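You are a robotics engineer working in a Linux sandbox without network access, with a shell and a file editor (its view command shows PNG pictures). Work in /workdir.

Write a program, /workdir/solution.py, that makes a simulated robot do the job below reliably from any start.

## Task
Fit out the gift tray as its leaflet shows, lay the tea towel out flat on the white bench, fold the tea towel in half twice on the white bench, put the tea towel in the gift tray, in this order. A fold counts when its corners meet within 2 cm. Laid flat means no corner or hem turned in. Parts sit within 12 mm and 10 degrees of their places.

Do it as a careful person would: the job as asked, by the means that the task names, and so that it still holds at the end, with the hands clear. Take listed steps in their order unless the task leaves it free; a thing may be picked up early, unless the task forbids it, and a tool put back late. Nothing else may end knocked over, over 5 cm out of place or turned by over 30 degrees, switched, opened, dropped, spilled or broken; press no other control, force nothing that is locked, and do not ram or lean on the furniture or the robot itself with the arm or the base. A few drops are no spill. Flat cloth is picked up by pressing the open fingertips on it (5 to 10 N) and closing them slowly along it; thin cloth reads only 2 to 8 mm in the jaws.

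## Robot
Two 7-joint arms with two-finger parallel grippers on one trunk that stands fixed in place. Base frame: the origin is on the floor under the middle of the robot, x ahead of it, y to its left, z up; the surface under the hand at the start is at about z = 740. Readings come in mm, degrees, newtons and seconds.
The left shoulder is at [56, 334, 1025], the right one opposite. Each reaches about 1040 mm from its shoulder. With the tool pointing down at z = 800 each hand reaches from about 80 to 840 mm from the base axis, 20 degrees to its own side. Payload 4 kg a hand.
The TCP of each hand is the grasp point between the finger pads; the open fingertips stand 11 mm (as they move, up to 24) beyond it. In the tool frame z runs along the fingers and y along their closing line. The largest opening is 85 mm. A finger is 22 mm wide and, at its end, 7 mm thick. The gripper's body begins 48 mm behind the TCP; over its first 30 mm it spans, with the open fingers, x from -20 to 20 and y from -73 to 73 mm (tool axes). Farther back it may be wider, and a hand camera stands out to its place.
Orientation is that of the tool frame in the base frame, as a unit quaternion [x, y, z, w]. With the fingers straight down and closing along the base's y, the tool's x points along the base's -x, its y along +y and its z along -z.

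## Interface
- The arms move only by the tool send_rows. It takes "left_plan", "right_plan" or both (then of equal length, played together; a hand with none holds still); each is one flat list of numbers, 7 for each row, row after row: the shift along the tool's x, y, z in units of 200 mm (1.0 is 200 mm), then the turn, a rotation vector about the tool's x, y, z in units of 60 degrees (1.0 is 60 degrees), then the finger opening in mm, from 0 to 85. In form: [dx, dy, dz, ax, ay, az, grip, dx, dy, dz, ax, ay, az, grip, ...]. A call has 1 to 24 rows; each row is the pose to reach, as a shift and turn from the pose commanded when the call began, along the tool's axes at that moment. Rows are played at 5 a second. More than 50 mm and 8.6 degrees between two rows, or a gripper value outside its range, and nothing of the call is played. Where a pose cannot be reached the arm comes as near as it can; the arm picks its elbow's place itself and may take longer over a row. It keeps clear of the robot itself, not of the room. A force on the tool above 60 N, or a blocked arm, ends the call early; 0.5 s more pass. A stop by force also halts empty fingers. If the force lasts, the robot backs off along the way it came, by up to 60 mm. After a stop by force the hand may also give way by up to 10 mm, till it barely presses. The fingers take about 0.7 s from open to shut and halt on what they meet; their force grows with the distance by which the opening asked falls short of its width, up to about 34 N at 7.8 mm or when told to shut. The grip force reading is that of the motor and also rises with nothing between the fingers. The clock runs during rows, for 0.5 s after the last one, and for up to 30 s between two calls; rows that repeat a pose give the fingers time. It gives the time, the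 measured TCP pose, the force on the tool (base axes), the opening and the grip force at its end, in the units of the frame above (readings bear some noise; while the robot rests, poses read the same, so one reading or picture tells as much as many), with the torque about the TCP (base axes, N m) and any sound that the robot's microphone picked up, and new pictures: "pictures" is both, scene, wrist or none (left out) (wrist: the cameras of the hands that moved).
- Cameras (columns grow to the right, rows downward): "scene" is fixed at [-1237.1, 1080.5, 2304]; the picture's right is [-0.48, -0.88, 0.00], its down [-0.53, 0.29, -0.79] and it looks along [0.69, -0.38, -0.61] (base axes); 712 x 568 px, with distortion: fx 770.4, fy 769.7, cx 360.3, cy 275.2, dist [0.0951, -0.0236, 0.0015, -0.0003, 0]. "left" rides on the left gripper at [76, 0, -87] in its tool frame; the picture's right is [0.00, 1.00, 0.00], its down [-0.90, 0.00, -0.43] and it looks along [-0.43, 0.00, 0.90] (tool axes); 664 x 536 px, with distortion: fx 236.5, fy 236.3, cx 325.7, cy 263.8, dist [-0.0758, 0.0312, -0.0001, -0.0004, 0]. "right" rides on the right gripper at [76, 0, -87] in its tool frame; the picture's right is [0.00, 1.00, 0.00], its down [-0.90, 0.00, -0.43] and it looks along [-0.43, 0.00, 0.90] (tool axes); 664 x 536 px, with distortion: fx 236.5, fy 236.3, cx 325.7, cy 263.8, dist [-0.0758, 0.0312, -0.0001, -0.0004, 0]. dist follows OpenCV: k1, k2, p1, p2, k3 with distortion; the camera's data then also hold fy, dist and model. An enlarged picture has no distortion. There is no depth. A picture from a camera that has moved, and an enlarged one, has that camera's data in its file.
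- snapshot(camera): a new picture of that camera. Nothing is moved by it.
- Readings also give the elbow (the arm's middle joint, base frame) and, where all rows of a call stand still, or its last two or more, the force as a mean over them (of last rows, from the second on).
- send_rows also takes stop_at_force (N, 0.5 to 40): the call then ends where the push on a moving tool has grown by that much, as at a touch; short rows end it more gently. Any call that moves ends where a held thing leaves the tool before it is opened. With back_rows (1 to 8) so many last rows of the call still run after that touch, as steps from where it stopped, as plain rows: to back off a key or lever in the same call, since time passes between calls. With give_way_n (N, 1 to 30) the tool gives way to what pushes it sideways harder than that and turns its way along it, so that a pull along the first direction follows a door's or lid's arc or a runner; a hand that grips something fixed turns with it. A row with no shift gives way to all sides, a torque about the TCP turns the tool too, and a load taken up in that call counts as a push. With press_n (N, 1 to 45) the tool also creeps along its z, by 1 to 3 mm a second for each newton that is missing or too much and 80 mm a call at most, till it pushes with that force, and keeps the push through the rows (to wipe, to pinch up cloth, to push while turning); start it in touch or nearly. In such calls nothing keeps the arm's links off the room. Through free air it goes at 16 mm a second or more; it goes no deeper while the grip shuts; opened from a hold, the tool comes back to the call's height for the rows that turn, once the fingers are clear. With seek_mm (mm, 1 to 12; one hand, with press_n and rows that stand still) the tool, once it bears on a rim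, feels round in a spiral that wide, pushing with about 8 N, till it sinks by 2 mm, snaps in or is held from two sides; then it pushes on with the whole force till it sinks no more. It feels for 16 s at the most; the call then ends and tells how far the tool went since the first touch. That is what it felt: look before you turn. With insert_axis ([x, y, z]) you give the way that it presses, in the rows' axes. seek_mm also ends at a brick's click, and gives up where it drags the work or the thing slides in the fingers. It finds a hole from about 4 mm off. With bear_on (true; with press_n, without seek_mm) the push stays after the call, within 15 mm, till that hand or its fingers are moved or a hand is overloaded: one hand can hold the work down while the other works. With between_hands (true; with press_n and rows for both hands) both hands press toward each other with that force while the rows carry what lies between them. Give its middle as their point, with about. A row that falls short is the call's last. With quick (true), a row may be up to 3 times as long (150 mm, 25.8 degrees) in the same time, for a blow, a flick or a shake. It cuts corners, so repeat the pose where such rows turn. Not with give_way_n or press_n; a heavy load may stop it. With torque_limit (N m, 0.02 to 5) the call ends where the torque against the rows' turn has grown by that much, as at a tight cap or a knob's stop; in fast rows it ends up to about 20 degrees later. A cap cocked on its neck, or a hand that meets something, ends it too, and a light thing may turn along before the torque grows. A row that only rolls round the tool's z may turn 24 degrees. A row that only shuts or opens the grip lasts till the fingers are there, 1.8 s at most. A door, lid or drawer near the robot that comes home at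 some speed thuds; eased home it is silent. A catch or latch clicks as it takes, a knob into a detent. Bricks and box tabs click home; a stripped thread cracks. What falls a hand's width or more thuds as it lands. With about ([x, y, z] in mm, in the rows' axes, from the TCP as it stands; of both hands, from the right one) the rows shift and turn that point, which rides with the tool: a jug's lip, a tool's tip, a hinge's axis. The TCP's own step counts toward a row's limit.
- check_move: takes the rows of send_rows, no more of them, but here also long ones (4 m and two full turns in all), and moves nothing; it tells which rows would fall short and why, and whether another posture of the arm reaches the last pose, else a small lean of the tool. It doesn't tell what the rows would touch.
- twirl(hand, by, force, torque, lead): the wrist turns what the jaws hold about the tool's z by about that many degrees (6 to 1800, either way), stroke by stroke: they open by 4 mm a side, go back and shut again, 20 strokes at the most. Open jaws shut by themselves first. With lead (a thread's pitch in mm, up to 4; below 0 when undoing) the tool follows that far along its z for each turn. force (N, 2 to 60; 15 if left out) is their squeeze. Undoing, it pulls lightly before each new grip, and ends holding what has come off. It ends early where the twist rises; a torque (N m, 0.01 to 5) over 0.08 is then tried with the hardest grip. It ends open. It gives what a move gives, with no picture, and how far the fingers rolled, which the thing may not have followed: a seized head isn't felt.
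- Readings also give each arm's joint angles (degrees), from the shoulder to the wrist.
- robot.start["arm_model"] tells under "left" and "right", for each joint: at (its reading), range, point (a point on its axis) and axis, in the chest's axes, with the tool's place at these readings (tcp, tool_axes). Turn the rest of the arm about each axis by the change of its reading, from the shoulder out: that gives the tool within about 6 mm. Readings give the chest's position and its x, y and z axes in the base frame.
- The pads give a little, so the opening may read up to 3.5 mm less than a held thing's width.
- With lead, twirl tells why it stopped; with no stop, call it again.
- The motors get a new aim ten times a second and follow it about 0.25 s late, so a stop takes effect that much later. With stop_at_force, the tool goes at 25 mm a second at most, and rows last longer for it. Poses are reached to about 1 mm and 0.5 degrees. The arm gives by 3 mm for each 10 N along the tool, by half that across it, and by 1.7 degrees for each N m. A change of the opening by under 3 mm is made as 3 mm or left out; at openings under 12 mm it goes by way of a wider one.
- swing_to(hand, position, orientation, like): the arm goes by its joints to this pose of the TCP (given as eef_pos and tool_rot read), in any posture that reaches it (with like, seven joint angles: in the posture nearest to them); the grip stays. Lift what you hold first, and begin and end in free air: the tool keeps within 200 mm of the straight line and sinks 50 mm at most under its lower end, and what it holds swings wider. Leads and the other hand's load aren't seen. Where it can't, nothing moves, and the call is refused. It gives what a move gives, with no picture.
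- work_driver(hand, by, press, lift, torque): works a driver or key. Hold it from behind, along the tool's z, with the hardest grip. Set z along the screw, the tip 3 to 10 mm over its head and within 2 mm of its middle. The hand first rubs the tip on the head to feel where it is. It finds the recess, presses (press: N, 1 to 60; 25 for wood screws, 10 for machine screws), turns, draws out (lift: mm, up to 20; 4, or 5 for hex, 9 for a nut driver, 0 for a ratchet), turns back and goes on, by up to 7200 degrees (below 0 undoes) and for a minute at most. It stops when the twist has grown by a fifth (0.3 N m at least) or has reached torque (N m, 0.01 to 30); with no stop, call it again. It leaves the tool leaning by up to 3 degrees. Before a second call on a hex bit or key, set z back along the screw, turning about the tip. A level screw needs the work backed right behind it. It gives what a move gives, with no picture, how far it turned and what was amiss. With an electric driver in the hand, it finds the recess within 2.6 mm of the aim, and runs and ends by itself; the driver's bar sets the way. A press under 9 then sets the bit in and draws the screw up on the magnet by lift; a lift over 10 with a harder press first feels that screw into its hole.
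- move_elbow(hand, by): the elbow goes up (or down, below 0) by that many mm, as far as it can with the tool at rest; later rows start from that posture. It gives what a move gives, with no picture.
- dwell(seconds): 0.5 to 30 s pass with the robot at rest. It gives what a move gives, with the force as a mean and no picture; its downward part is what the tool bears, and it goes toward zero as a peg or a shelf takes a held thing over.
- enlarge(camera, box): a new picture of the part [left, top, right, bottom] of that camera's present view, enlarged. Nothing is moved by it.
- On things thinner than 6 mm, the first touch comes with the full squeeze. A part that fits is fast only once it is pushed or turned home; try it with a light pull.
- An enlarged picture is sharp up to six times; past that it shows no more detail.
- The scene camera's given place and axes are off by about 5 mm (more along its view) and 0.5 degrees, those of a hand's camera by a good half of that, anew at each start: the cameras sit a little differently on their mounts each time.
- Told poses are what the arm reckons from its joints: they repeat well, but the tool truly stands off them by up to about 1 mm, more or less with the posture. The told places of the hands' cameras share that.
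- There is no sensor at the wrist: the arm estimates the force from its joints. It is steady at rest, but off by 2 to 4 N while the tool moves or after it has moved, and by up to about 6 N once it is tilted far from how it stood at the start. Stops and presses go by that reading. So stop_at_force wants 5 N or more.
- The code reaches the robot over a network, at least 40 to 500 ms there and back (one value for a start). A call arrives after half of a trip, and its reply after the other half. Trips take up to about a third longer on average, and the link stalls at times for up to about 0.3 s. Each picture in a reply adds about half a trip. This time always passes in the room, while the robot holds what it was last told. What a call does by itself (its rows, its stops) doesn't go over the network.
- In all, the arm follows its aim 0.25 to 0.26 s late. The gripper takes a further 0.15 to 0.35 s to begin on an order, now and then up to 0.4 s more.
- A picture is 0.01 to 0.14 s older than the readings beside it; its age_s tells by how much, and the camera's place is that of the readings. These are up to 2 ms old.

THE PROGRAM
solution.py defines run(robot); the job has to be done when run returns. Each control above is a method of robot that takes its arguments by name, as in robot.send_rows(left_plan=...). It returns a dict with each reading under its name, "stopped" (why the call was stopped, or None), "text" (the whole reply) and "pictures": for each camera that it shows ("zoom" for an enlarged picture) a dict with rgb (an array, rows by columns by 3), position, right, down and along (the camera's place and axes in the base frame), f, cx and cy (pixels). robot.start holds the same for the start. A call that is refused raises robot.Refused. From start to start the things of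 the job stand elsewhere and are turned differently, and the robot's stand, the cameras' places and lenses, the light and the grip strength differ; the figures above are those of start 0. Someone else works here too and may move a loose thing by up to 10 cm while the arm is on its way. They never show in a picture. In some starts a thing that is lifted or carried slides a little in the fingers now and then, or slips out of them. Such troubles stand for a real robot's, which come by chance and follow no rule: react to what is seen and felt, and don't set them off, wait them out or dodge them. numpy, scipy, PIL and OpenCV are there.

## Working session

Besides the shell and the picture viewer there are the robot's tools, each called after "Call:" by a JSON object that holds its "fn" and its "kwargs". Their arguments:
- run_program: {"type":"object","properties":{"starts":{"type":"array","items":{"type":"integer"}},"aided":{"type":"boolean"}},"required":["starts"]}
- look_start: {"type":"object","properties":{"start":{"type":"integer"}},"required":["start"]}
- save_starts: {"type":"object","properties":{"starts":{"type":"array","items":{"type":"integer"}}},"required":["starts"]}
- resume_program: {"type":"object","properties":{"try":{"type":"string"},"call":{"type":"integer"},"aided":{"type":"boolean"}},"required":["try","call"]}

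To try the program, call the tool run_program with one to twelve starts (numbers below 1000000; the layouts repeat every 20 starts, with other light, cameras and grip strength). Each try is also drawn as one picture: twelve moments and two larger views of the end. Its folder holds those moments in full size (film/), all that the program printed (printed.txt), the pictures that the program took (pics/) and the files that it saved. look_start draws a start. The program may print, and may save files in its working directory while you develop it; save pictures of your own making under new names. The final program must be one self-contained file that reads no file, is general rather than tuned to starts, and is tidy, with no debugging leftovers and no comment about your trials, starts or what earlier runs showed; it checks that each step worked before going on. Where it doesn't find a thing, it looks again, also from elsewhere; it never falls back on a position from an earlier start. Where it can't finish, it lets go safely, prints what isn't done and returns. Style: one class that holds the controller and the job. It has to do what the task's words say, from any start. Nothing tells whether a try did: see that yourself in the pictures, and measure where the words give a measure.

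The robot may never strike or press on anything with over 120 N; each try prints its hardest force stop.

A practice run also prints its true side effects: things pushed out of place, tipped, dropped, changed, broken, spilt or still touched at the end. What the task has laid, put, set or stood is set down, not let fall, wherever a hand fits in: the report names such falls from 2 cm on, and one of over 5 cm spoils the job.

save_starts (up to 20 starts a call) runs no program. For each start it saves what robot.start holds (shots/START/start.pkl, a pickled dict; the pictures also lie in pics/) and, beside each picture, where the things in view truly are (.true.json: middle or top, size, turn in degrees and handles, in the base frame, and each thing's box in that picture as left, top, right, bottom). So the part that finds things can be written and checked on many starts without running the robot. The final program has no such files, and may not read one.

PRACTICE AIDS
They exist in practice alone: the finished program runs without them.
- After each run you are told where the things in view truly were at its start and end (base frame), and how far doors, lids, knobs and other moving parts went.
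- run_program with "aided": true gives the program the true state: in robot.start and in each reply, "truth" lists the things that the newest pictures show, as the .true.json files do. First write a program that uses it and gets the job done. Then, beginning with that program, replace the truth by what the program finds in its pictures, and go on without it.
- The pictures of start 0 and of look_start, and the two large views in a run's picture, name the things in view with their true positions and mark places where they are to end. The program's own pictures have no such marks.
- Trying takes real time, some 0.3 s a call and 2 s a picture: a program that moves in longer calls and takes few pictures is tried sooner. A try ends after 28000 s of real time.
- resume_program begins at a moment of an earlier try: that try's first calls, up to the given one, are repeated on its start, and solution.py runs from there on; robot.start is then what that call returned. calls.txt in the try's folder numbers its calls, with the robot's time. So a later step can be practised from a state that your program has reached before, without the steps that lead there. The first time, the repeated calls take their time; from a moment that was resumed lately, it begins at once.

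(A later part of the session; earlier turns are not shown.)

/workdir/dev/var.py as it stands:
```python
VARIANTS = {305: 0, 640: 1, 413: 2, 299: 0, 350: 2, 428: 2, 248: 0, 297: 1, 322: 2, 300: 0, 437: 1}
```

```bash
cd /workdir/dev; ls; wc -l p/*.py fbase.py g2.py var.py dbg.py fake.py t37.py; cat mk.sh
```

```text
base.py
cam.py
caps.py
dbg.py
e1.py
e10.py
e11.py
e12.py
e13.py
e14.py
e15.py
e16.py
e17.py
e18.py
e19.py
e2.py
e20.py
e21.py
e3.py
e4.py
e5.py
e6.py
e7.py
e8.py
e9.py
f1.py
f2.py
f3.py
f4.py
f5.py
f6.py
f7.py
fake.py
fbase.py
g1.py
g2.py
job.py
kin.py
last.sh
lk.py
lk0.py
mk.sh
mont.py
orth.py
p
p043
p048
p049
sim.py
sol043.py
st.py
state.py
t1.py
t10.py
t11.py
t12.py
t13.py
t14.py
t15.py
t16.py
t17.py
t18.py
t19.py
t2.py
t20.py
t21.py
t22.py
t23.py
t24.py
t3.py
t30.py
t31.py
t32.py
t33.py
t34.py
t35.py
t36.py
t37.py
t38.py
t39.py
t4.py
t40.py
t41.py
t42.py
t43.py
t44.py
t5.py
t6.py
t7.py
t8.py
t9.py
var.py
vis.py
  468 p/0head.py
  114 p/1move.py
  192 p/2tray.py
  378 p/3towel.py
   41 fbase.py
   60 g2.py
    1 var.py
   78 dbg.py
   38 fake.py
   30 t37.py
 1400 total
#!/bin/bash
cd /workdir/dev; cat p/[0-8]*.py dbg.py "$@" > ../solution.py; python3 -c "compile(open('../solution.py').read(),'s','exec')"
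```

```bash
cd /workdir/dev; cat p/0head.py
```

```text
"""Fits out the gift tray, then spreads the tea towel, folds it twice and lays it in the tray.

Lengths are in mm and angles in degrees, in the robot's base frame.
"""
import cv2
import numpy as np
from scipy import ndimage
from scipy.optimize import least_squares
from scipy.spatial import cKDTree
from scipy.spatial.transform import Rotation

UP = np.array([0.0, 0.0, 1.0])
HANDS = ('left', 'right')
SIDE, OTHER = {'left': 1, 'right': -1}, {'left': 'right', 'right': 'left'}
SHOULDER = {'left': np.array([60.0, 330.0, 1025.0]), 'right': np.array([60.0, -330.0, 1025.0])}
UPPER_ARM, FOREARM, HAND = 421.0, 314.0, 310.0
TIP = 23.5
CAMERA = np.array([76.0, 0.0, -87.0])
VIEW, WIDE, CLOSE, BROAD = (160, 0, 500, 290), (180, 0, 664, 290), (190, 20, 470, 290), (120, 0, 532, 290)

BENCH = 740.0
TRAY, TRAY_FLOOR, RIM, SLOT = 264.0, 744.0, 770.0, 70.0
DIVIDER, PART_HEIGHT, BOX_WIDTH, PART_TOP = 263.0, 42.0, 50.0, 787.0
# The leaflet's boxes in its order: length, place along the narrow bay, and where the bay has room to lower it.
BOXES = {'pink': (110.0, 76.0, (55.0, 102.5)), 'blue': (75.0, -17.5, (-40.0, 102.5)), 'yellow': (65.0, -92.0, (-90.0, 104.0))}
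BOX_ROW = 104.5
TOWEL, STRIPE = (313.0, 433.0), 18.0
# For each hand: where the towel hangs from it, the other hand's bearing and joints when it reaches for the towel,
# and how far aside that hand looks from, so as to have the bare wall behind the towel.
HANGING = {'left': ((550, 300), 55, (55, 30, 0, 130, 0, -70, 0), (170, 75)),
           'right': ((520, 200), -65, (-90, 62, -65, 113, -35, 58, 125), (55, -55))}
EYE, HIGHEST = 1005.0, 1525.0
FACING = {'left': 120.0, 'right': 270.0}
# Warmth and greenness against the white bench.
HUE = {'pink': (0.03, -0.11), 'blue': (-0.22, -0.02), 'yellow': (0.24, 0.075)}


class Stuck(Exception):
    """A step can't be finished."""


def vec(*parts):
    return np.hstack(parts).astype(float)


def unit(v):
    return np.asarray(v, float) / max(np.linalg.norm(v), 1e-9)


def heading(degrees):
    return vec(np.cos(np.radians(degrees)), np.sin(np.radians(degrees)))


def bearing(v):
    return np.degrees(np.arctan2(v[1], v[0]))


def wrapped(angle, middle=0.0, period=360.0):
    return middle + (angle - middle + period / 2) % period - period / 2


def turned(vector):
    return Rotation.from_rotvec(vector, degrees=True).as_matrix()


def downward(yaw, lean=0.0, roll=0.0):
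    """Tool axes for fingers pointing down; lean tips them about their closing line, roll along it."""
    return Rotation.from_euler('ZYX', [yaw, 180 - lean, roll], degrees=True).as_matrix()


def pose(tip, yaw, lean=0.0, roll=0.0):
    """Tool pose that puts the shut fingertips at tip."""
    axes = downward(yaw, lean, roll)
    return vec(tip) - TIP * axes[:, 2], axes


def camera_pose(place, z, yaw):
    return vec(place, z) - downward(yaw) @ CAMERA, downward(yaw)


def level(at, way, back=0.0):
    """Pose with the fingers level and the camera above them, that far short of at."""
    return at - back * vec(heading(way), 0), downward(180 + way, -90)


PARKED = {'left': pose((350, 680, 1050), 180), 'right': pose((420, -340, 1000), 180)}


def posture(hand, at, axes):
    """Where wrist and elbow are, from the shoulder, with the elbow as high as it goes."""
    wrist = at - HAND * axes[:, 2] - SHOULDER[hand]
    line, span = unit(wrist), np.clip(np.linalg.norm(wrist), 200, 730)
    foot = (UPPER_ARM ** 2 - FOREARM ** 2 + span ** 2) / (2 * span)
    return wrist, foot * line + np.sqrt(UPPER_ARM ** 2 - foot ** 2) * unit(UP - line[2] * line)


def strain(hand, at, axes, reach=685):
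    """How far a pose lies outside of what the arm reaches at ease with its elbow up; 0 inside."""
    wrist, elbow = posture(hand, at, axes)
    span, bend = np.linalg.norm(wrist), np.degrees(np.arccos(np.clip(unit(wrist - elbow) @ axes[:, 2], -1, 1)))
    cramp = max(0, 70 - elbow[:2] @ unit(wrist[:2])) / 3 + max(0, 160 - np.linalg.norm((wrist + SHOULDER[hand] - SHOULDER[OTHER[hand]])[:2]))
    return abs(span - np.clip(span, 285, reach)) + cramp + 2 * max(0, bend - 104)


def twist(hand, at, axes):
    """How far the wrist is turned from the middle of its range."""
    return wrapped(bearing((axes[0, 0] - axes[1, 1], axes[1, 0] + axes[0, 1])) - bearing(at - SHOULDER[hand]))


def turn_between(hand, start, goal):
    """The turn about the vertical, the way round that the wrist can go, and the tilt left over in the tool's axes."""
    yaw = np.subtract(*[bearing(at - SHOULDER[hand]) + twist(hand, at, axes) for at, axes, _ in (goal, start)])
    yaw = wrapped(yaw) if abs(wrapped(yaw)) < 45 else yaw
    return yaw, Rotation.from_matrix(start[1].T @ turned(-yaw * UP) @ goal[1]).as_rotvec(degrees=True)


def reaching(hand, tip, yaw, roll=0.0, pivot=None):
    """Like pose, but tilted about the tip or a pivot, to or from the shoulder, by as little as the arm needs."""
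    at, axes = pose(tip, yaw, 0, roll)
    pivot = vec(tip if pivot is None else pivot)
    hinge = vec(heading(bearing(at - SHOULDER[hand]) - 90), 0)
    tried = []
    for tilt in sorted(range(-50, 71), key=abs):
        tilted = pivot + turned(tilt * hinge) @ (at - pivot), turned(tilt * hinge) @ axes
        tried.append((strain(hand, *tilted), tilted))
        if not tried[-1][0]:
            break
    return min(tried, key=lambda entry: entry[0])[1]


def hull(opening):
    """The hand's outermost points in the tool's frame: fingertips, knuckles, body and camera."""
    rings = ((0, 11, opening / 2 + 7, 21), (0, 14, opening / 2 + 24, -22), (0, 20, opening / 2 + 38, -48), (76, 22, 26, -72))
    return np.array([(middle + i * x, j * y, z) for middle, x, y, z in rings for i in (-1, 1) for j in (-1, 1)])


def scooping(hand, edge, opening):
    """Pose, rolled far over, that puts the outer edge of the lower fingertip at edge."""
    axes = downward(180, 0, 50)
    beyond = np.interp(opening, (0, 20, 40, 60), (TIP, 22.8, 21, 17.7))
    return edge - beyond * axes[:, 2] + np.sign(axes[2, 1]) * (opening / 2 + 7) * axes[:, 1], axes, opening


def lift(points, z):
    return np.concatenate([points, np.broadcast_to(z, points.shape[:-1])[..., None]], -1)


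def raster(centre, half, step):
    """Places on a grid round centre, x along the rows and y along the columns."""
    lines = [c + np.arange(-h, h + 1e-6, step) for c, h in zip(centre, np.broadcast_to(half, 2))]
    return np.stack(np.meshgrid(*lines, indexing='ij'), -1)


def project(pic, points):
    rays = points - pic['position']
    depth = np.maximum(rays @ pic['along'], 1e-3)
    x, y = rays @ pic['right'] / depth, rays @ pic['down'] / depth
    if 'dist' in pic:
        k1, k2, p1, p2, k3 = pic['dist']
        r2 = np.minimum(x * x + y * y, 4.0)
        scale = 1 + k1 * r2 + k2 * r2 ** 2 + k3 * r2 ** 3
        x, y = x * scale + 2 * p1 * x * y + p2 * (r2 + 2 * x * x), y * scale + p1 * (r2 + 2 * y * y) + 2 * p2 * x * y
    return np.stack([pic['f'] * x + pic['cx'], pic.get('fy', pic['f']) * y + pic['cy']], -1)


def sample(pic, places, z):
    """The picture's colours at a 2-D array of places; nan where they are out of view or behind the fingers."""
    uv = project(pic, lift(places, z)).astype(np.float32)
    rgb = cv2.remap(pic['rgb'].astype(np.float32), uv[..., 0], uv[..., 1], cv2.INTER_LINEAR)
    rows, columns = pic['rgb'].shape[:2]
    fingers = VIEW[3] if 'dist' in pic else rows - 1
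    rgb[(uv < 0).any(-1) | (uv[..., 0] > columns - 1) | (uv[..., 1] > fingers)] = np.nan
    return rgb


def tints(pic, places, z, blur=0):
    """Warmth, greenness and lightness, as log ratios to the bench."""
    rgb = sample(pic, places, z)
    logs, clipped = np.log(rgb + 4) - pic['white'], rgb > 252
    least = np.where(clipped, logs, -np.inf).max(-1, keepdims=True)
    sound = np.where(clipped, -np.inf, logs).max(-1, keepdims=True)
    logs = np.where(clipped, np.maximum(logs, np.where(np.isfinite(sound), sound, least)), logs)
    tint = np.float32(logs @ np.array([[1, -0.5, 1 / 3], [0, 1, 1 / 3], [-1, -0.5, 1 / 3]]))
    return cv2.GaussianBlur(tint, (0, 0), blur) if blur else tint


def bench_colour(pic):
    """The logarithms of the commonest bright colour in a wide view."""
    rgb = cv2.GaussianBlur(sample(pic, raster(pic['position'][:2], 450, 4), BENCH), (0, 0), 0.8).reshape(-1, 3)
    rgb = rgb[np.isfinite(rgb[:, 0])]
    level = np.percentile(rgb.mean(1), 70)
    logs = np.log(rgb[(rgb.mean(1) > 0.72 * level) & (rgb.max(1) <= max(250, np.percentile(rgb.max(1), 40)))] + 4)
    hues = logs - logs.mean(1, keepdims=True)
    white = np.median(hues, 0)
    for radius in (0.045, 0.03, 0.018, 0.018):
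        away = np.linalg.norm(hues - white, axis=1)
        white = np.median(hues[away <= max(radius, away.min())], 0)
    return white + np.log(level + 4)


def likeness(tint, name, spread):
    hue = vec(HUE[name])
    depth = np.clip(tint[..., :2] @ hue / (hue @ hue), 1, 1.5)
    away = np.linalg.norm(tint[..., :2] - depth[..., None] * hue, axis=-1) / spread
    return np.nan_to_num(np.exp(-away ** 2) * (tint[..., 2] > -0.8))


def beige(tint):
    return np.nan_to_num(np.clip((tint[..., 0] - 0.035) / 0.06, 0, 1) * (tint[..., 1] > -0.03) * (tint[..., 2] > -0.9))


def purple(tint):
    return (tint[..., 1] < -0.16) & (tint[..., 0] < 0.0)


def green(tint):
    return (tint[..., 1] > 0.17) & (tint[..., 0] < 0.25) & (tint[..., 2] > -1.1)


def best_rectangle(score, places, size, angles, rim, gap):
    """The rectangle with the most score just inside its outline and the least outside: contrast, centre, angle."""
    step = places[1, 0, 0] - places[0, 0, 0]
    around = raster((0, 0), step * np.ceil((np.hypot(*size) / 2 + rim + gap) / step), step)
    best = (-1.0, None, None)
    for angle in angles:
        out = np.maximum(np.abs(around @ heading(angle)) - size[0] / 2, np.abs(around @ heading(angle + 90)) - size[1] / 2)
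        inner, outer = (out <= 0) & (out > -rim), (out > gap) & (out <= gap + rim)
        match = cv2.filter2D(np.float32(score), -1, np.float32(inner / inner.sum() - outer / outer.sum()),
                             borderType=cv2.BORDER_CONSTANT)
        index = np.unravel_index(np.argmax(match), match.shape)
        if match[index] > best[0]:
            best = (float(match[index]), places[index], float(angle))
    return best


def outline(pic, centre, angle, size, z, span, pieces, strength):
    """Rows of x, y and side: where the colour's slope is strongest across each piece of a rectangle's sides."""
    found = []
    across = np.arange(-span - 2, span + 2.01, 0.25)
    for side in range(4):
        out, along = heading(angle + 90 * side), heading(angle + 90 * side + 90)
        middle = centre + out * size[side % 2] / 2
        cuts = np.linspace(-1, 1, pieces + 1) * (size[1 - side % 2] / 2 - span - 2)
        for a, b in zip(cuts, cuts[1:]):
            places = middle + np.linspace(a, b, 40)[:, None, None] * along + across[:, None] * out
            slope = ndimage.gaussian_filter1d(np.median(tints(pic, places, z), 0), 3, axis=0, order=1)[8:-8]
            if np.isfinite(slope).all() and strength(slope).max() > 1:
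                found.append((*(middle + (a + b) / 2 * along + across[8 + np.argmax(strength(slope))] * out), side))
    return np.array(found).reshape(-1, 3)


def misfit(points, sides, angle, size):
    """How far points, given from a rectangle's centre, lie outside their sides."""
    sides = sides.astype(int)
    out = np.array([heading(angle + 90 * side) for side in range(4)])[sides]
    return (points * out).sum(1) - np.asarray(size)[sides % 2] / 2


def corrected(pic, fix):
    """The picture with its camera shifted and turned along its own axes."""
    frame = np.column_stack([pic['right'], pic['down'], pic['along']])
    right, down, along = (frame @ turned(fix[3:])).T
    return dict(pic, position=pic['position'] + frame @ fix[:3], right=right, down=down, along=along)


def fit_rim(pic, centre, angle, whole):
    """Fits the inner edge of the tray's rim, all of it or only round the wide bay: centre, angle, edge points."""
    start = vec(centre, angle)
    for span in (16, 7, 3):
        points = outline(pic, centre, angle, (TRAY, TRAY), RIM, span, 6,
                         lambda slope: -slope[:, 0] * slope[:, 2].clip(0) / 4e-5)
        if not whole:
            points = points[(points[:, :2] - centre) @ heading(angle + 90) < SLOT - 15]

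        def errors(x):
            return vec(misfit(points[:, :2] - x[:2], points[:, 2], x[2], (x[3], x[3])), (x[:3] - start) / 50,
                       (x[3] - TRAY) * (0.02 if whole else 2))
        fit = least_squares(errors, vec(centre, angle, TRAY), loss='cauchy')
        centre, angle = fit.x[:2], fit.x[2]
    return centre, angle, points[np.abs(fit.fun[:-4]) < 1.5]


def calibrate(pics, centre, angle):
    """The camera's error on its mount, from views of the tray's rim at several turns of the hand."""
    rays = []
    for pic in pics:
        centre, angle, points = fit_rim(pic, centre, angle, True)
        frame = np.column_stack([pic['right'], pic['down'], pic['along']])
        rays.append(((lift(points[:, :2], RIM) - pic['position']) @ frame, points[:, 2]))

    def errors(x):
        parts = [x[:3] / 6, x[3:6] / 0.6]
        for pic, (local, sides) in zip(pics, rays):
            true = corrected(pic, x[:6])
            ways = local @ np.array([true['right'], true['down'], true['along']])
            hits = true['position'] + ways * (RIM - true['position'][2]) / ways[:, 2:]
            parts.append(misfit(hits[:, :2] - x[6:8], sides, x[8], (TRAY, TRAY)))
        return np.concatenate(parts)
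    fit = least_squares(errors, vec(np.zeros(6), centre, angle), loss='soft_l1')
    return fit.x[:6], fit.x[6:8], fit.x[8], np.sum(np.abs(fit.fun[6:]) < 1)


def spot_box(pic, colour, places, z, allowed=True):
    tint = tints(pic, places, z, 0.6)
    reach = int(8 / (places[1, 0, 0] - places[0, 0, 0])) | 1
    score = ndimage.grey_closing(likeness(tint, colour, 0.085), reach) * allowed
    return best_rectangle(score, places, (BOXES[colour][0], BOX_WIDTH), range(0, 180, 6), 10, 2)


def fit_lid(pic, centre, angle, size, z):
    """Fits a box's top in space: its middle, its axes and the share of its outline that was seen to fit."""
    seen = size
    for span in (7, 3):
        points = outline(pic, centre, angle, seen, z, span, 4, lambda slope: np.linalg.norm(slope * (4, 6, 1), axis=1) / 0.012)
        fit = least_squares(lambda x: vec(misfit(points[:, :2] - x[:2], points[:, 2], x[2], x[3:]),
                                          (x - vec(centre, angle, seen)) / 30),
                            vec(centre, angle, seen), loss='cauchy')
        centre, angle, seen = fit.x[:2], fit.x[2], fit.x[3:]
    rays = lift(points[:, :2], z) - pic['position']

    def errors(x):
        axes = Rotation.from_euler('ZYX', x[3:], degrees=True).as_matrix()
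        hits = pic['position'] + rays * ((x[:3] - pic['position']) @ axes[:, 2] / (rays @ axes[:, 2]))[:, None]
        return vec(misfit(((hits - x[:3]) @ axes)[:, :2], points[:, 2], 0, size), (x[:3] - vec(centre, z)) / 150, x[4:] / 40)
    fit = least_squares(errors, vec(centre, z, angle, 0, 0), loss='cauchy', f_scale=0.4)
    sides = np.bincount(points[np.abs(fit.fun[:-5]) < 0.8, 2].astype(int), minlength=4)
    return fit.x[:3], Rotation.from_euler('ZYX', fit.x[3:], degrees=True).as_matrix(), sides.sum() / 16 * (sides.min() > 1)


def fit_divider(pic, centre, angle):
    """Fits the top edge of the standing divider, seen from above: centre, angle and length."""
    along, across = heading(angle), heading(angle + 90)
    s, t = np.arange(-175, 175, 0.5), np.arange(-25, 25.1, 0.25)
    card = purple(tints(pic, centre + s[:, None, None] * along + t[:, None] * across, PART_TOP))
    labels, count = ndimage.label(ndimage.binary_closing(card, np.ones((9, 1))))
    if not count:
        return centre, angle, 0.0
    blob = labels == 1 + np.argmax([rows.stop - rows.start for rows, _ in ndimage.find_objects(labels)])
    rows = np.flatnonzero(blob.any(1))
    middles = blob[rows] @ t / blob[rows].sum(1)
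    offset, slope = least_squares(lambda x: x[0] + x[1] * s[rows] - middles, (0, 0), loss='cauchy', f_scale=0.5).x
    middle = (s[rows[0]] + s[rows[-1]]) / 2
    return centre + middle * along + (offset + slope * middle) * across, angle + np.degrees(slope), s[rows[-1]] - s[rows[0]]


def straight_edge(slope):
    """Strength of every straight line across the columns, by its slant and its row in the middle column."""
    slants = np.arange(-0.4, 0.401, 0.01)
    rows, columns = np.indices(slope.shape)
    return slants, np.array([ndimage.map_coordinates(slope, (rows + slant * (columns - columns.mean()), columns), order=1).mean(1)
                             for slant in slants])


def towel_in(pic, places, allowed, z=BENCH + 3):
    """The places that the towel covers, and the pieces of its stripes, longest first."""
    tint = tints(pic, places, z, 0.8)
    cream, dyed = tint[..., 0] + 0.7 * tint[..., 1], purple(tint) | green(tint)
    # Highlights lose their colour, the bench's cast included.
    peak = np.nan_to_num(np.exp(pic['white'].max() + tint[..., 2] + tint[..., 0] / 2))
    least = 0.04 + np.clip((peak - 215) / 35, 0, 1) * (min(0, np.percentile(cream[peak > np.percentile(peak, 94)], 25)) - 0.012)
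    cloth = ((cream > least) & (cream < 0.25) & (tint[..., 2] > -0.8) | dyed) & allowed
    cloth = ndimage.binary_opening(ndimage.binary_fill_holes(ndimage.binary_closing(cloth, iterations=3)), np.ones((4, 4)))
    labels, count = ndimage.label(cloth)
    printed = np.bincount(labels[dyed], minlength=count + 1)[1:]
    if printed.max(initial=0) < 100:
        return np.empty((0, 2)), []
    cloth = labels == 1 + np.argmax(np.bincount(labels.ravel())[1:] * (printed >= 100))
    stripes = purple(tint) & cloth
    leaves = ndimage.distance_transform_edt(stripes) > 5
    labels, count = ndimage.label(ndimage.binary_dilation(stripes & ~ndimage.binary_dilation(leaves, iterations=6), iterations=3))
    pieces = [places[(labels == k + 1) & stripes] for k in range(count)]
    return places[cloth], sorted(pieces, key=extent, reverse=True)


def hanging_tip(pic, place, way, leftmost):
    """Where the hanging towel's lowest point shows on the upright plane through place; None if it hangs too high."""
    aside, z = np.moveaxis(raster((leftmost / 2 - 70, EYE + 38), (leftmost / 2 + 70, 34), 1), -1, 0)
    places = place + aside[..., None] * heading(way + 90)
    tint = tints(pic, places, z, 1.2)
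    cream = tint[..., 0] + 0.7 * tint[..., 1]
    labels, _ = ndimage.label(ndimage.binary_opening((cream > np.nanpercentile(cream, 30) + 0.07) | purple(tint) | green(tint), np.ones((2, 2))))
    cloth = np.isin(labels, labels[labels[:, -1] > 0, -1])
    if cloth.sum() < 60:
        return None
    lowest = z[cloth].min()
    lobes, _ = ndimage.label(cloth & (z < lowest + 10))
    return vec(places[lobes == lobes[cloth & (z == lowest)][0]].mean(0), lowest)


def crossing(eyes, points):
    """Where the lines of sight from the eyes through the points meet."""
    across = [np.eye(3) - np.outer(*[unit(point - eye)] * 2) for eye, point in zip(eyes, points)]
    return np.linalg.solve(sum(across), sum(matrix @ eye for matrix, eye in zip(across, eyes)))


def ends(points):
    """The two points that lie farthest apart, the one with the greater y first."""
    hull = cv2.convexHull(np.float32(points))[:, 0]
    pair = np.unravel_index(np.argmax(np.linalg.norm(hull[:, None] - hull, axis=-1)), (len(hull), len(hull)))
    return sorted(hull[list(pair)].astype(float), key=lambda point: -point[1])


def extent(points):
    return np.linalg.norm(np.subtract(*ends(points)))


def near(points, place, radius):
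    return points[np.linalg.norm(points - place, axis=1) < radius]


def stripe_corner(cloth, stripe, end, body=None):
    """The corner at a stripe's end, with the bearings from it along the stripe and across the towel."""
    centre = near(stripe, end, 45).mean(0)
    along = bearing(centre - near(stripe, end, 14).mean(0))
    body = near(cloth, centre, 70).mean(0) - centre if body is None else body
    across = along + 90 * np.sign(heading(along + 90) @ body + 1e-6)
    return centre + (end - centre) @ heading(along) * heading(along) - STRIPE * heading(across), along, across


def hem_corners(cloth, stripe):
    """The corners at both ends of a stripe that runs from left to right, and whether the towel lies beyond it."""
    left, right = ends(stripe)
    out = heading(bearing(left - right) - 90)
    aside = (near(cloth, (left + right) / 2, 150) - left) @ out
    beyond = np.sum(aside > 30) > np.sum(aside < -30)
    return {hand: stripe_corner(cloth, stripe, end, out if beyond else -out) for hand, end in zip(HANDS, (left, right))}, beyond


def outermost(cloth, stripes, way):
    """The corner that sticks out farthest at that bearing, with the bearings of its hems."""
    point = cloth[np.argmax(cloth @ heading(way))]
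    for stripe in stripes:
        for end in ends(stripe):
            if extent(stripe) > 30 and np.linalg.norm(end - point) < 32:
                corner = stripe_corner(cloth, stripe, end)
                if np.linalg.norm(corner[0] - point) < 16:
                    return corner
    inward = bearing(near(cloth, point, 55).mean(0) - point)
    return point, inward - 45, inward + 45


def tips(cloth, stripes):
    """The corners of the towel's outline, the sharpest first."""
    return sorted((outermost(cloth, stripes, way) for way in range(0, 360, 20)), key=lambda corner: len(near(cloth, corner[0], 60)))


def flaw(cloth, stripe):
    """By how much a long hem falls short, in its length or at a corner, of lying out straight."""
    gaps = [np.linalg.norm(cloth - point, axis=1).min() for point, _, _ in hem_corners(cloth, stripe)[0].values()]
    return max(TOWEL[1] - extent(stripe) - 4, *gaps)


def lies_square(hems):
    """Whether the two stripes lie as they do on a flat towel, along the bench."""
    (a, b), (c, d) = map(ends, hems)
    widths = np.linalg.norm([a - c, b - d], axis=1)
    skew = np.linalg.norm(a - d) - np.linalg.norm(b - c)
    return widths.min() > TOWEL[0] - 2 * STRIPE - 11 and abs(skew) < 16 and abs(bearing(a - b) - 90) < 10


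def oblong(cloth):
    """The least rectangle round the cloth: middle, size along x and y, turn, and the widest gap at its corners."""
    turn = wrapped(cv2.minAreaRect(np.float32(cloth))[2], 0, 90)
    axes = np.array([heading(turn), heading(turn + 90)])
    local = cloth @ axes.T
    low, high = np.percentile(local, (0.3, 99.7), axis=0)
    gap = max(np.linalg.norm(local - (x, y), axis=1).min() for x in (low[0], high[0]) for y in (low[1], high[1]))
    return (low + high) / 2 @ axes, high - low, turn, gap
```

```bash
cd /workdir/dev; cat p/1move.py p/2tray.py
```

```text
class GiftJob:
    """Controls the two arms and does the job."""

    def __init__(self, robot):
        self.robot = robot
        self.at, self.axes, self.white, self.yaw = {}, {}, {}, {}
        self.read(robot.start)
        self.grip = {hand: min(85.0, self.width(hand)) for hand in HANDS}
        self.fix = {hand: np.zeros(6) for hand in HANDS}
        self.tray, self.skew = None, 0.0
        self.edge = self.side = self.board = self.foot = None

    # Moving

    def read(self, reply):
        self.reply = reply
        for hand in HANDS:
            self.at[hand] = vec(reply[hand + '_eef_pos'])
            self.axes[hand] = Rotation.from_quat(reply[hand + '_tool_rot']).as_matrix()
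        return reply

    def tip(self, hand):
        return self.at[hand] + TIP * self.axes[hand][:, 2]

    def width(self, hand):
        return self.reply[hand + '_grip_width']

    def shifted(self, hand, shift, grip=None):
        return self.at[hand] + shift, self.axes[hand], self.grip[hand] if grip is None else grip

    def play(self, paths, **options):
        """Sends rows of (position, axes, opening) for each hand; tells whether all of them were played."""
        count = max(len(path) for path in paths.values())
        paths = {hand: list(path) + [path[-1]] * (count - len(path)) for hand, path in paths.items()}
        for first in range(0, count, 24):
            plans = {}
            for hand, path in paths.items():
                rows, back = [], self.axes[hand].T
                for at, axes, grip in path[first:first + 24]:
                    turn = Rotation.from_matrix(back @ axes).as_rotvec(degrees=True)
                    rows += [*(back @ (at - self.at[hand]) / 200), *(turn / 60), grip]
                    self.grip[hand] = grip
                plans[hand + '_plan'] = [float(value) for value in rows]
            if self.read(self.robot.send_rows(pictures='none', **plans, **options))['stopped']:
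                return False
            last = min(first + 23, count - 1)
            if 'press_n' not in options and any(np.linalg.norm(self.at[h] - paths[h][last][0]) > 12 for h in paths):
                return False
        return True

    def move(self, ways, step=42.0, rest=0, **options):
        """Moves the hands together along straight lines through their (position, axes[, opening]) waypoints."""
        highest = SHOULDER['right'][2] + posture('right', self.at['right'], self.axes['right'])[1][2]
        if 'right' in ways and self.axes['right'][2, 2] < -0.7 and self.reply['right_elbow'][2] < highest - 45:
            self.read(self.robot.move_elbow(hand='right', by=float(highest - self.reply['right_elbow'][2])))
        paths = {hand: [] for hand in ways}
        now = {hand: self.shifted(hand, 0) for hand in ways}
        for k in range(max(len(way) for way in ways.values())):
            goal = {hand: (*way[min(k, len(way) - 1)], now[hand][2])[:3] for hand, way in ways.items()}
            turns = {hand: turn_between(hand, now[hand], goal[hand]) for hand in ways}
            count = 1 + int(max(max(np.linalg.norm(goal[hand][0] - now[hand][0]) / step,
                                    (abs(yaw) + np.linalg.norm(tilt)) / 7.5) for hand, (yaw, tilt) in turns.items()))
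            for hand, (yaw, tilt) in turns.items():
                at, axes, _ = now[hand]
                paths[hand] += [(at + s * (goal[hand][0] - at), turned(s * yaw * UP) @ axes @ turned(s * tilt), goal[hand][2])
                                for s in np.linspace(0, 1, count + 1)[1:]]
            now = goal
        return self.play({hand: path + path[-1:] * rest for hand, path in paths.items()}, **options)

    def go(self, hand, *waypoints, **options):
        return self.move({hand: waypoints}, **options)

    def swing(self, hand, at, axes, like=None):
        """Goes to a pose by the joints, into the posture like that or else the one with the elbow up."""
        if like is None:
            like = vec(SIDE[hand] * -bearing(at - SHOULDER[hand]), 20, 0, 90, 0, 70, SIDE[hand] * -twist(hand, at, axes))
            like += vec(-25, 5, -40, 10, 15, 0, -15) * (hand == 'left')
        try:
            self.read(self.robot.swing_to(hand=hand, position=at.tolist(), like=vec(like).tolist(),
                                          orientation=Rotation.from_matrix(axes).as_quat().tolist()))
        except self.robot.Refused:
            return self.go(hand, (at, axes))
        return np.linalg.norm(self.at[hand] - at) < 8

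    def travel(self, hand, at, axes, rise):
        """Rises and goes with open fingers to a pose in free air; puts right an arm that has got into a twist."""
        arrived = self.go(hand, self.shifted(hand, UP * max(0, rise - self.tip(hand)[2])), (at, axes, 85), rest=1)
        joints = self.reply[hand + '_joint angles']
        if at[2] > 900 and not (arrived and abs(joints[0]) < 110 and joints[1] > 5 and -100 < joints[2] < 25 + 45 * (hand == 'right')):
            self.swing(hand, at, axes)

    def park(self, hand):
        if np.linalg.norm(self.at[hand] - PARKED[hand][0]) > 10:
            self.travel(hand, *PARKED[hand], 900)

    def let_go(self, hand, opening):
        self.go(hand, *[self.shifted(hand, 0, opening)] * 2, self.shifted(hand, 80 * UP))

    # Looking

    def picture(self, hand, box=None):
        reply = self.robot.enlarge(camera=hand, box=list(box)) if box else self.robot.snapshot(camera=hand)
        pic = corrected(reply['pictures']['zoom' if box else hand], self.fix[hand])
        if hand not in self.white:
            self.white[hand] = bench_colour(pic)
        return dict(pic, white=self.white[hand])

    def view(self, place, z, yaw=180, box=None, hand='left'):
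        """Takes a picture with that hand's camera above place."""
        at, axes = camera_pose(place, z, yaw)
        self.travel(hand, *reaching(hand, at + TIP * axes[:, 2], yaw, pivot=vec(place, BENCH)), min(z - 110, 890))
        return self.picture(hand, box)

    # The tray and its parts

    def in_tray(self, x, y, z):
        return vec(self.tray + x * heading(self.skew) + y * heading(self.skew + 90), z)

    def survey(self):
        """Finds the tray, and with it the errors of the hands' cameras."""
        self.move({hand: [self.shifted(hand, vec(min(0, 430 - self.at[hand][0]), 0, max(0, 1080 - self.at[hand][2])))]
                   for hand in HANDS})
        self.swing('right', *PARKED['right'])
        self.swing('left', *camera_pose((480, 150), 1200, 180))
        self.search_tray()
        self.park('left')
        self.view(self.tray + (60, 0), 1130, hand='right')
        for hand in ('right', 'left'):
            views = [self.view(self.tray - 35 * heading(yaw), 1075, yaw, VIEW, hand) for yaw in (270, 180, 90)]
            fix, centre, angle, count = calibrate(views, self.tray, self.skew)
            if count > 45:
                self.fix[hand], self.tray, self.skew = fix, centre, angle
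            if hand == 'right':
                self.park(hand)

    def search_tray(self):
        for place in ((480, 60), (520, -120), (450, 300)):
            pic, places = self.view(place, 1200), raster((450, place[1] - 50), (300, 450), 4)
            contrast, centre, angle = best_rectangle(beige(tints(pic, places, RIM - 4, 0.6)), places,
                                                     (TRAY + 6, TRAY + 6), range(-40, 45, 5), 24, 2)
            if contrast > 0.5:
                self.tray, self.skew = centre, angle
                return
        raise Stuck("the gift tray wasn't found")

    def rim_seen(self, pic):
        """Measures the tray anew; tells whether it is in the picture."""
        centre, angle, points = fit_rim(pic, self.tray, self.skew, False)
        seen = np.bincount(points[:, 2].astype(int) % 2, minlength=2).min() > 2
        if seen:
            self.tray, self.skew = centre, angle
        return seen

    def view_tray(self):
        for yaw in (180, 150, 210):
            pic = self.view(self.in_tray(30, 40, 0)[:2], 1075, yaw + self.skew, VIEW)
            if self.rim_seen(pic):
                return pic
            self.search_tray()
        raise Stuck("the gift tray's rim can't be measured")

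    def overviews(self):
        """Wide pictures of the bench, the parts' side first, each with the places in it that a hand can get at."""
        for dx, dy in ((90, 680), (40, 250), (10, 560), (40, 800), (60, 0)):
            place = self.tray + (dx, dy)
            places = raster((self.tray[0] + 50, place[1]), (270, 390), 3)
            yield self.view(place, 1200), places, self.clear_of_leaflet(places)

    def clear_of_leaflet(self, places):
        x, y = np.moveaxis(places - self.tray, -1, 0)
        return (x < 90) | (y > 640) | (np.maximum(np.abs(x), np.abs(y)) < TRAY / 2 + 10)

    def carry(self, z, x, y):
        """Lifts the left hand's load to z and takes it over that place of the tray; tells whether it is still held."""
        here, goal = self.tip('left'), self.in_tray(x, y, z)
        way = [self.shifted('left', UP * 25), self.shifted('left', UP * (z - here[2]))]
        if here[1] > goal[1] + 300:
            way.append(pose((max(goal[0], 420), here[1] - 100, z), 180 + self.skew))
            way.append(pose((max(goal[0], 420), goal[1] + 200, z), 180 + self.skew))
        return self.go('left', *way, pose(goal, 180 + self.skew), rest=1) and self.width('left') > 1

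    def find_divider(self):
        for pic, places, allowed in self.overviews():
            contrast, centre, angle = best_rectangle(purple(tints(pic, places, PART_TOP - 7, 0.6)) & allowed, places, (255, 8),
                                                     range(-90, 90, 3), 10, 10)
            for _ in range(2 * (contrast > 0.45)):
                pic = self.view(centre - 35 * heading(180 + angle), 1075, 180 + angle, VIEW)
                guess, (centre, angle, length) = centre, fit_divider(pic, centre, angle)
                if abs(length - DIVIDER) < 10 and np.linalg.norm(centre - guess) < 15:
                    return centre, wrapped(angle, 0, 180)
        raise Stuck("the divider wasn't found standing")

    def take(self, top, axes, depth, opening, thickness):
        """Grips the thing whose top has that middle; tells whether it is in the fingers."""
        grasp = top + (depth - TIP) * axes[:, 2]
        self.go('left', (grasp - 45 * axes[:, 2], axes, opening), rest=2)
        if self.go('left', (grasp, axes), step=15, rest=1, stop_at_force=12):
            self.play({'left': [self.shifted('left', 0, max(0, thickness - 10))] * 3})
            if abs(self.width('left') - thickness) < 2.5:
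                return True
        self.let_go('left', opening)
        return False

    def divider_seated(self):
        slot = self.in_tray(0, SLOT, 0)[:2]
        centre, angle, length = fit_divider(self.view_tray(), slot, self.skew)
        return length > 230 and abs((centre - slot) @ heading(self.skew + 90)) < 6 and abs(angle - self.skew) < 3

    def seat_divider(self, offset):
        """Presses the divider, held that far from its middle, down lightly and jiggles it into its slots."""
        yaw = 180 + self.skew
        middle, k = self.in_tray(offset, SLOT, 800), np.arange(10)
        self.go('left', pose(middle, yaw), rest=2)
        self.play({'left': [self.shifted('left', 0)] * 6}, press_n=6)
        for size in (1, 1.7, 2.4, 3, 3, 4, 5, 6):
            if self.tip('left')[2] < 775 or self.width('left') < 1:
                break
            k += 10
            waves = size * np.sin(2 * np.pi * k[:, None] / (10, 6, 14))
            self.play({'left': [(vec(middle[:2] + wave[:2], self.at['left'][2]), downward(yaw + 0.3 * wave[2]), 0)
                                for wave in waves]}, press_n=6)
        self.play({'left': [self.shifted('left', 0)] * 4}, press_n=10)

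    def fit_in_divider(self):
        for offset in (0, 45, -45, 20, 75, -75):
            centre, angle = self.find_divider()
            if not self.take(vec(centre + offset * heading(angle), PART_TOP), downward(180 + angle), 17, 13, 3):
                continue
            if self.carry(850, offset, SLOT):
                self.rim_seen(self.picture('left', WIDE))
                self.seat_divider(offset)
            self.let_go('left', 16)
            if self.divider_seated():
                return
        raise Stuck("the divider isn't in its slots")

    def measure_box(self, colour, centre, angle):
        """Looks closely at a box: the middle and the axes of its lid, or None."""
        best = (0.0, None)
        for turn in (0, 25, -25):
            yaw = wrapped(angle + turn, 180, 180)
            pic = self.view(centre + turn * heading(yaw + 90), 960, yaw, CLOSE)
            places = raster(centre, 130, 2)
            contrast, centre, angle = spot_box(pic, colour, places, PART_TOP, self.clear_of_leaflet(places))
            if contrast < 0.3 and turn:
                break
            middle, axes, share = fit_lid(pic, centre, angle, (BOXES[colour][0], BOX_WIDTH), PART_TOP)
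            if contrast > 0.3 and share > best[0] and axes[2, 2] > 0.75:
                best = (share, (middle, axes))
            if best[0] > 0.75:
                break
        return best[1]

    def find_box(self, colour):
        for pic, places, allowed in self.overviews():
            contrast, centre, angle = spot_box(pic, colour, places, PART_TOP, allowed)
            lid = contrast > 0.22 and self.measure_box(colour, centre, angle)
            if lid:
                return lid
        raise Stuck(f"the {colour} box wasn't found")

    def box_seated(self, colour):
        """Looks whether the box is at its place, and feels with a light press whether it is all the way down."""
        pic = self.view_tray()
        goal = self.in_tray(BOXES[colour][1], BOX_ROW, PART_TOP)
        contrast, centre, angle = spot_box(pic, colour, raster(goal[:2], 90, 2), PART_TOP)
        if contrast < 0.2 or np.linalg.norm(centre - goal[:2]) > 11:
            return False
        self.go('left', (*pose(goal + 40 * UP, 180 + self.skew), 0), rest=2)
        self.go('left', pose(goal + UP, 180 + self.skew), step=12, stop_at_force=12)
        return self.tip('left')[2] < PART_TOP + 4

    def lower_box(self, colour):
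        """Lowers the held box where the bay has most room for it and slides it to its place."""
        _, place, entry = BOXES[colour]
        yaw = 180 + self.skew
        for dx, dy in ((0, 0), (-4, -1), (4, -1), (0, -3), (-8, 0), (8, 0)):
            self.go('left', pose(self.in_tray(entry[0] + dx, entry[1] + dy, 828), yaw), rest=1)
            if self.go('left', pose(self.in_tray(entry[0] + dx, entry[1] + dy, 788), yaw), step=12, stop_at_force=12):
                return self.go('left', pose(self.in_tray(entry[0] + dx, BOX_ROW, 788), yaw),
                               pose(self.in_tray(place, BOX_ROW, 788), yaw), step=10)
            self.go('left', self.shifted('left', UP * (830 - self.tip('left')[2])))
        self.go('left', pose(self.in_tray(0, -40, 830), yaw))
        self.go('left', pose(self.in_tray(0, -40, 774), yaw), step=12, stop_at_force=12)

    def fit_in_box(self, colour):
        for _ in range(6):
            middle, lid = self.find_box(colour)
            yaw = wrapped(bearing(lid[:, 0]), 180, 180)
            lean = np.degrees(np.arcsin(-lid[:2, 2] @ heading(yaw)))
            beside_divider = np.linalg.norm((middle - self.in_tray(0, BOX_ROW, 0))[:2] / (150, 30)) < 1
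            if beside_divider and middle[2] < PART_TOP + 5:
                return self.box_seated(colour)
            depth = min(13, middle[2] - PART_TOP) if beside_divider else 13
            roll = np.degrees(np.arcsin(lid[:2, 2] @ heading(yaw + 90)))
            if not self.take(middle, downward(yaw, lean * (abs(lean) > 3.5), roll * (abs(roll) > 10)), depth, 62, BOX_WIDTH):
                continue
            if self.carry(855, *BOXES[colour][2]):
                self.rim_seen(self.picture('left', WIDE))
                self.lower_box(colour)
            self.let_go('left', 56)
            if self.box_seated(colour):
                return True
        return False
```

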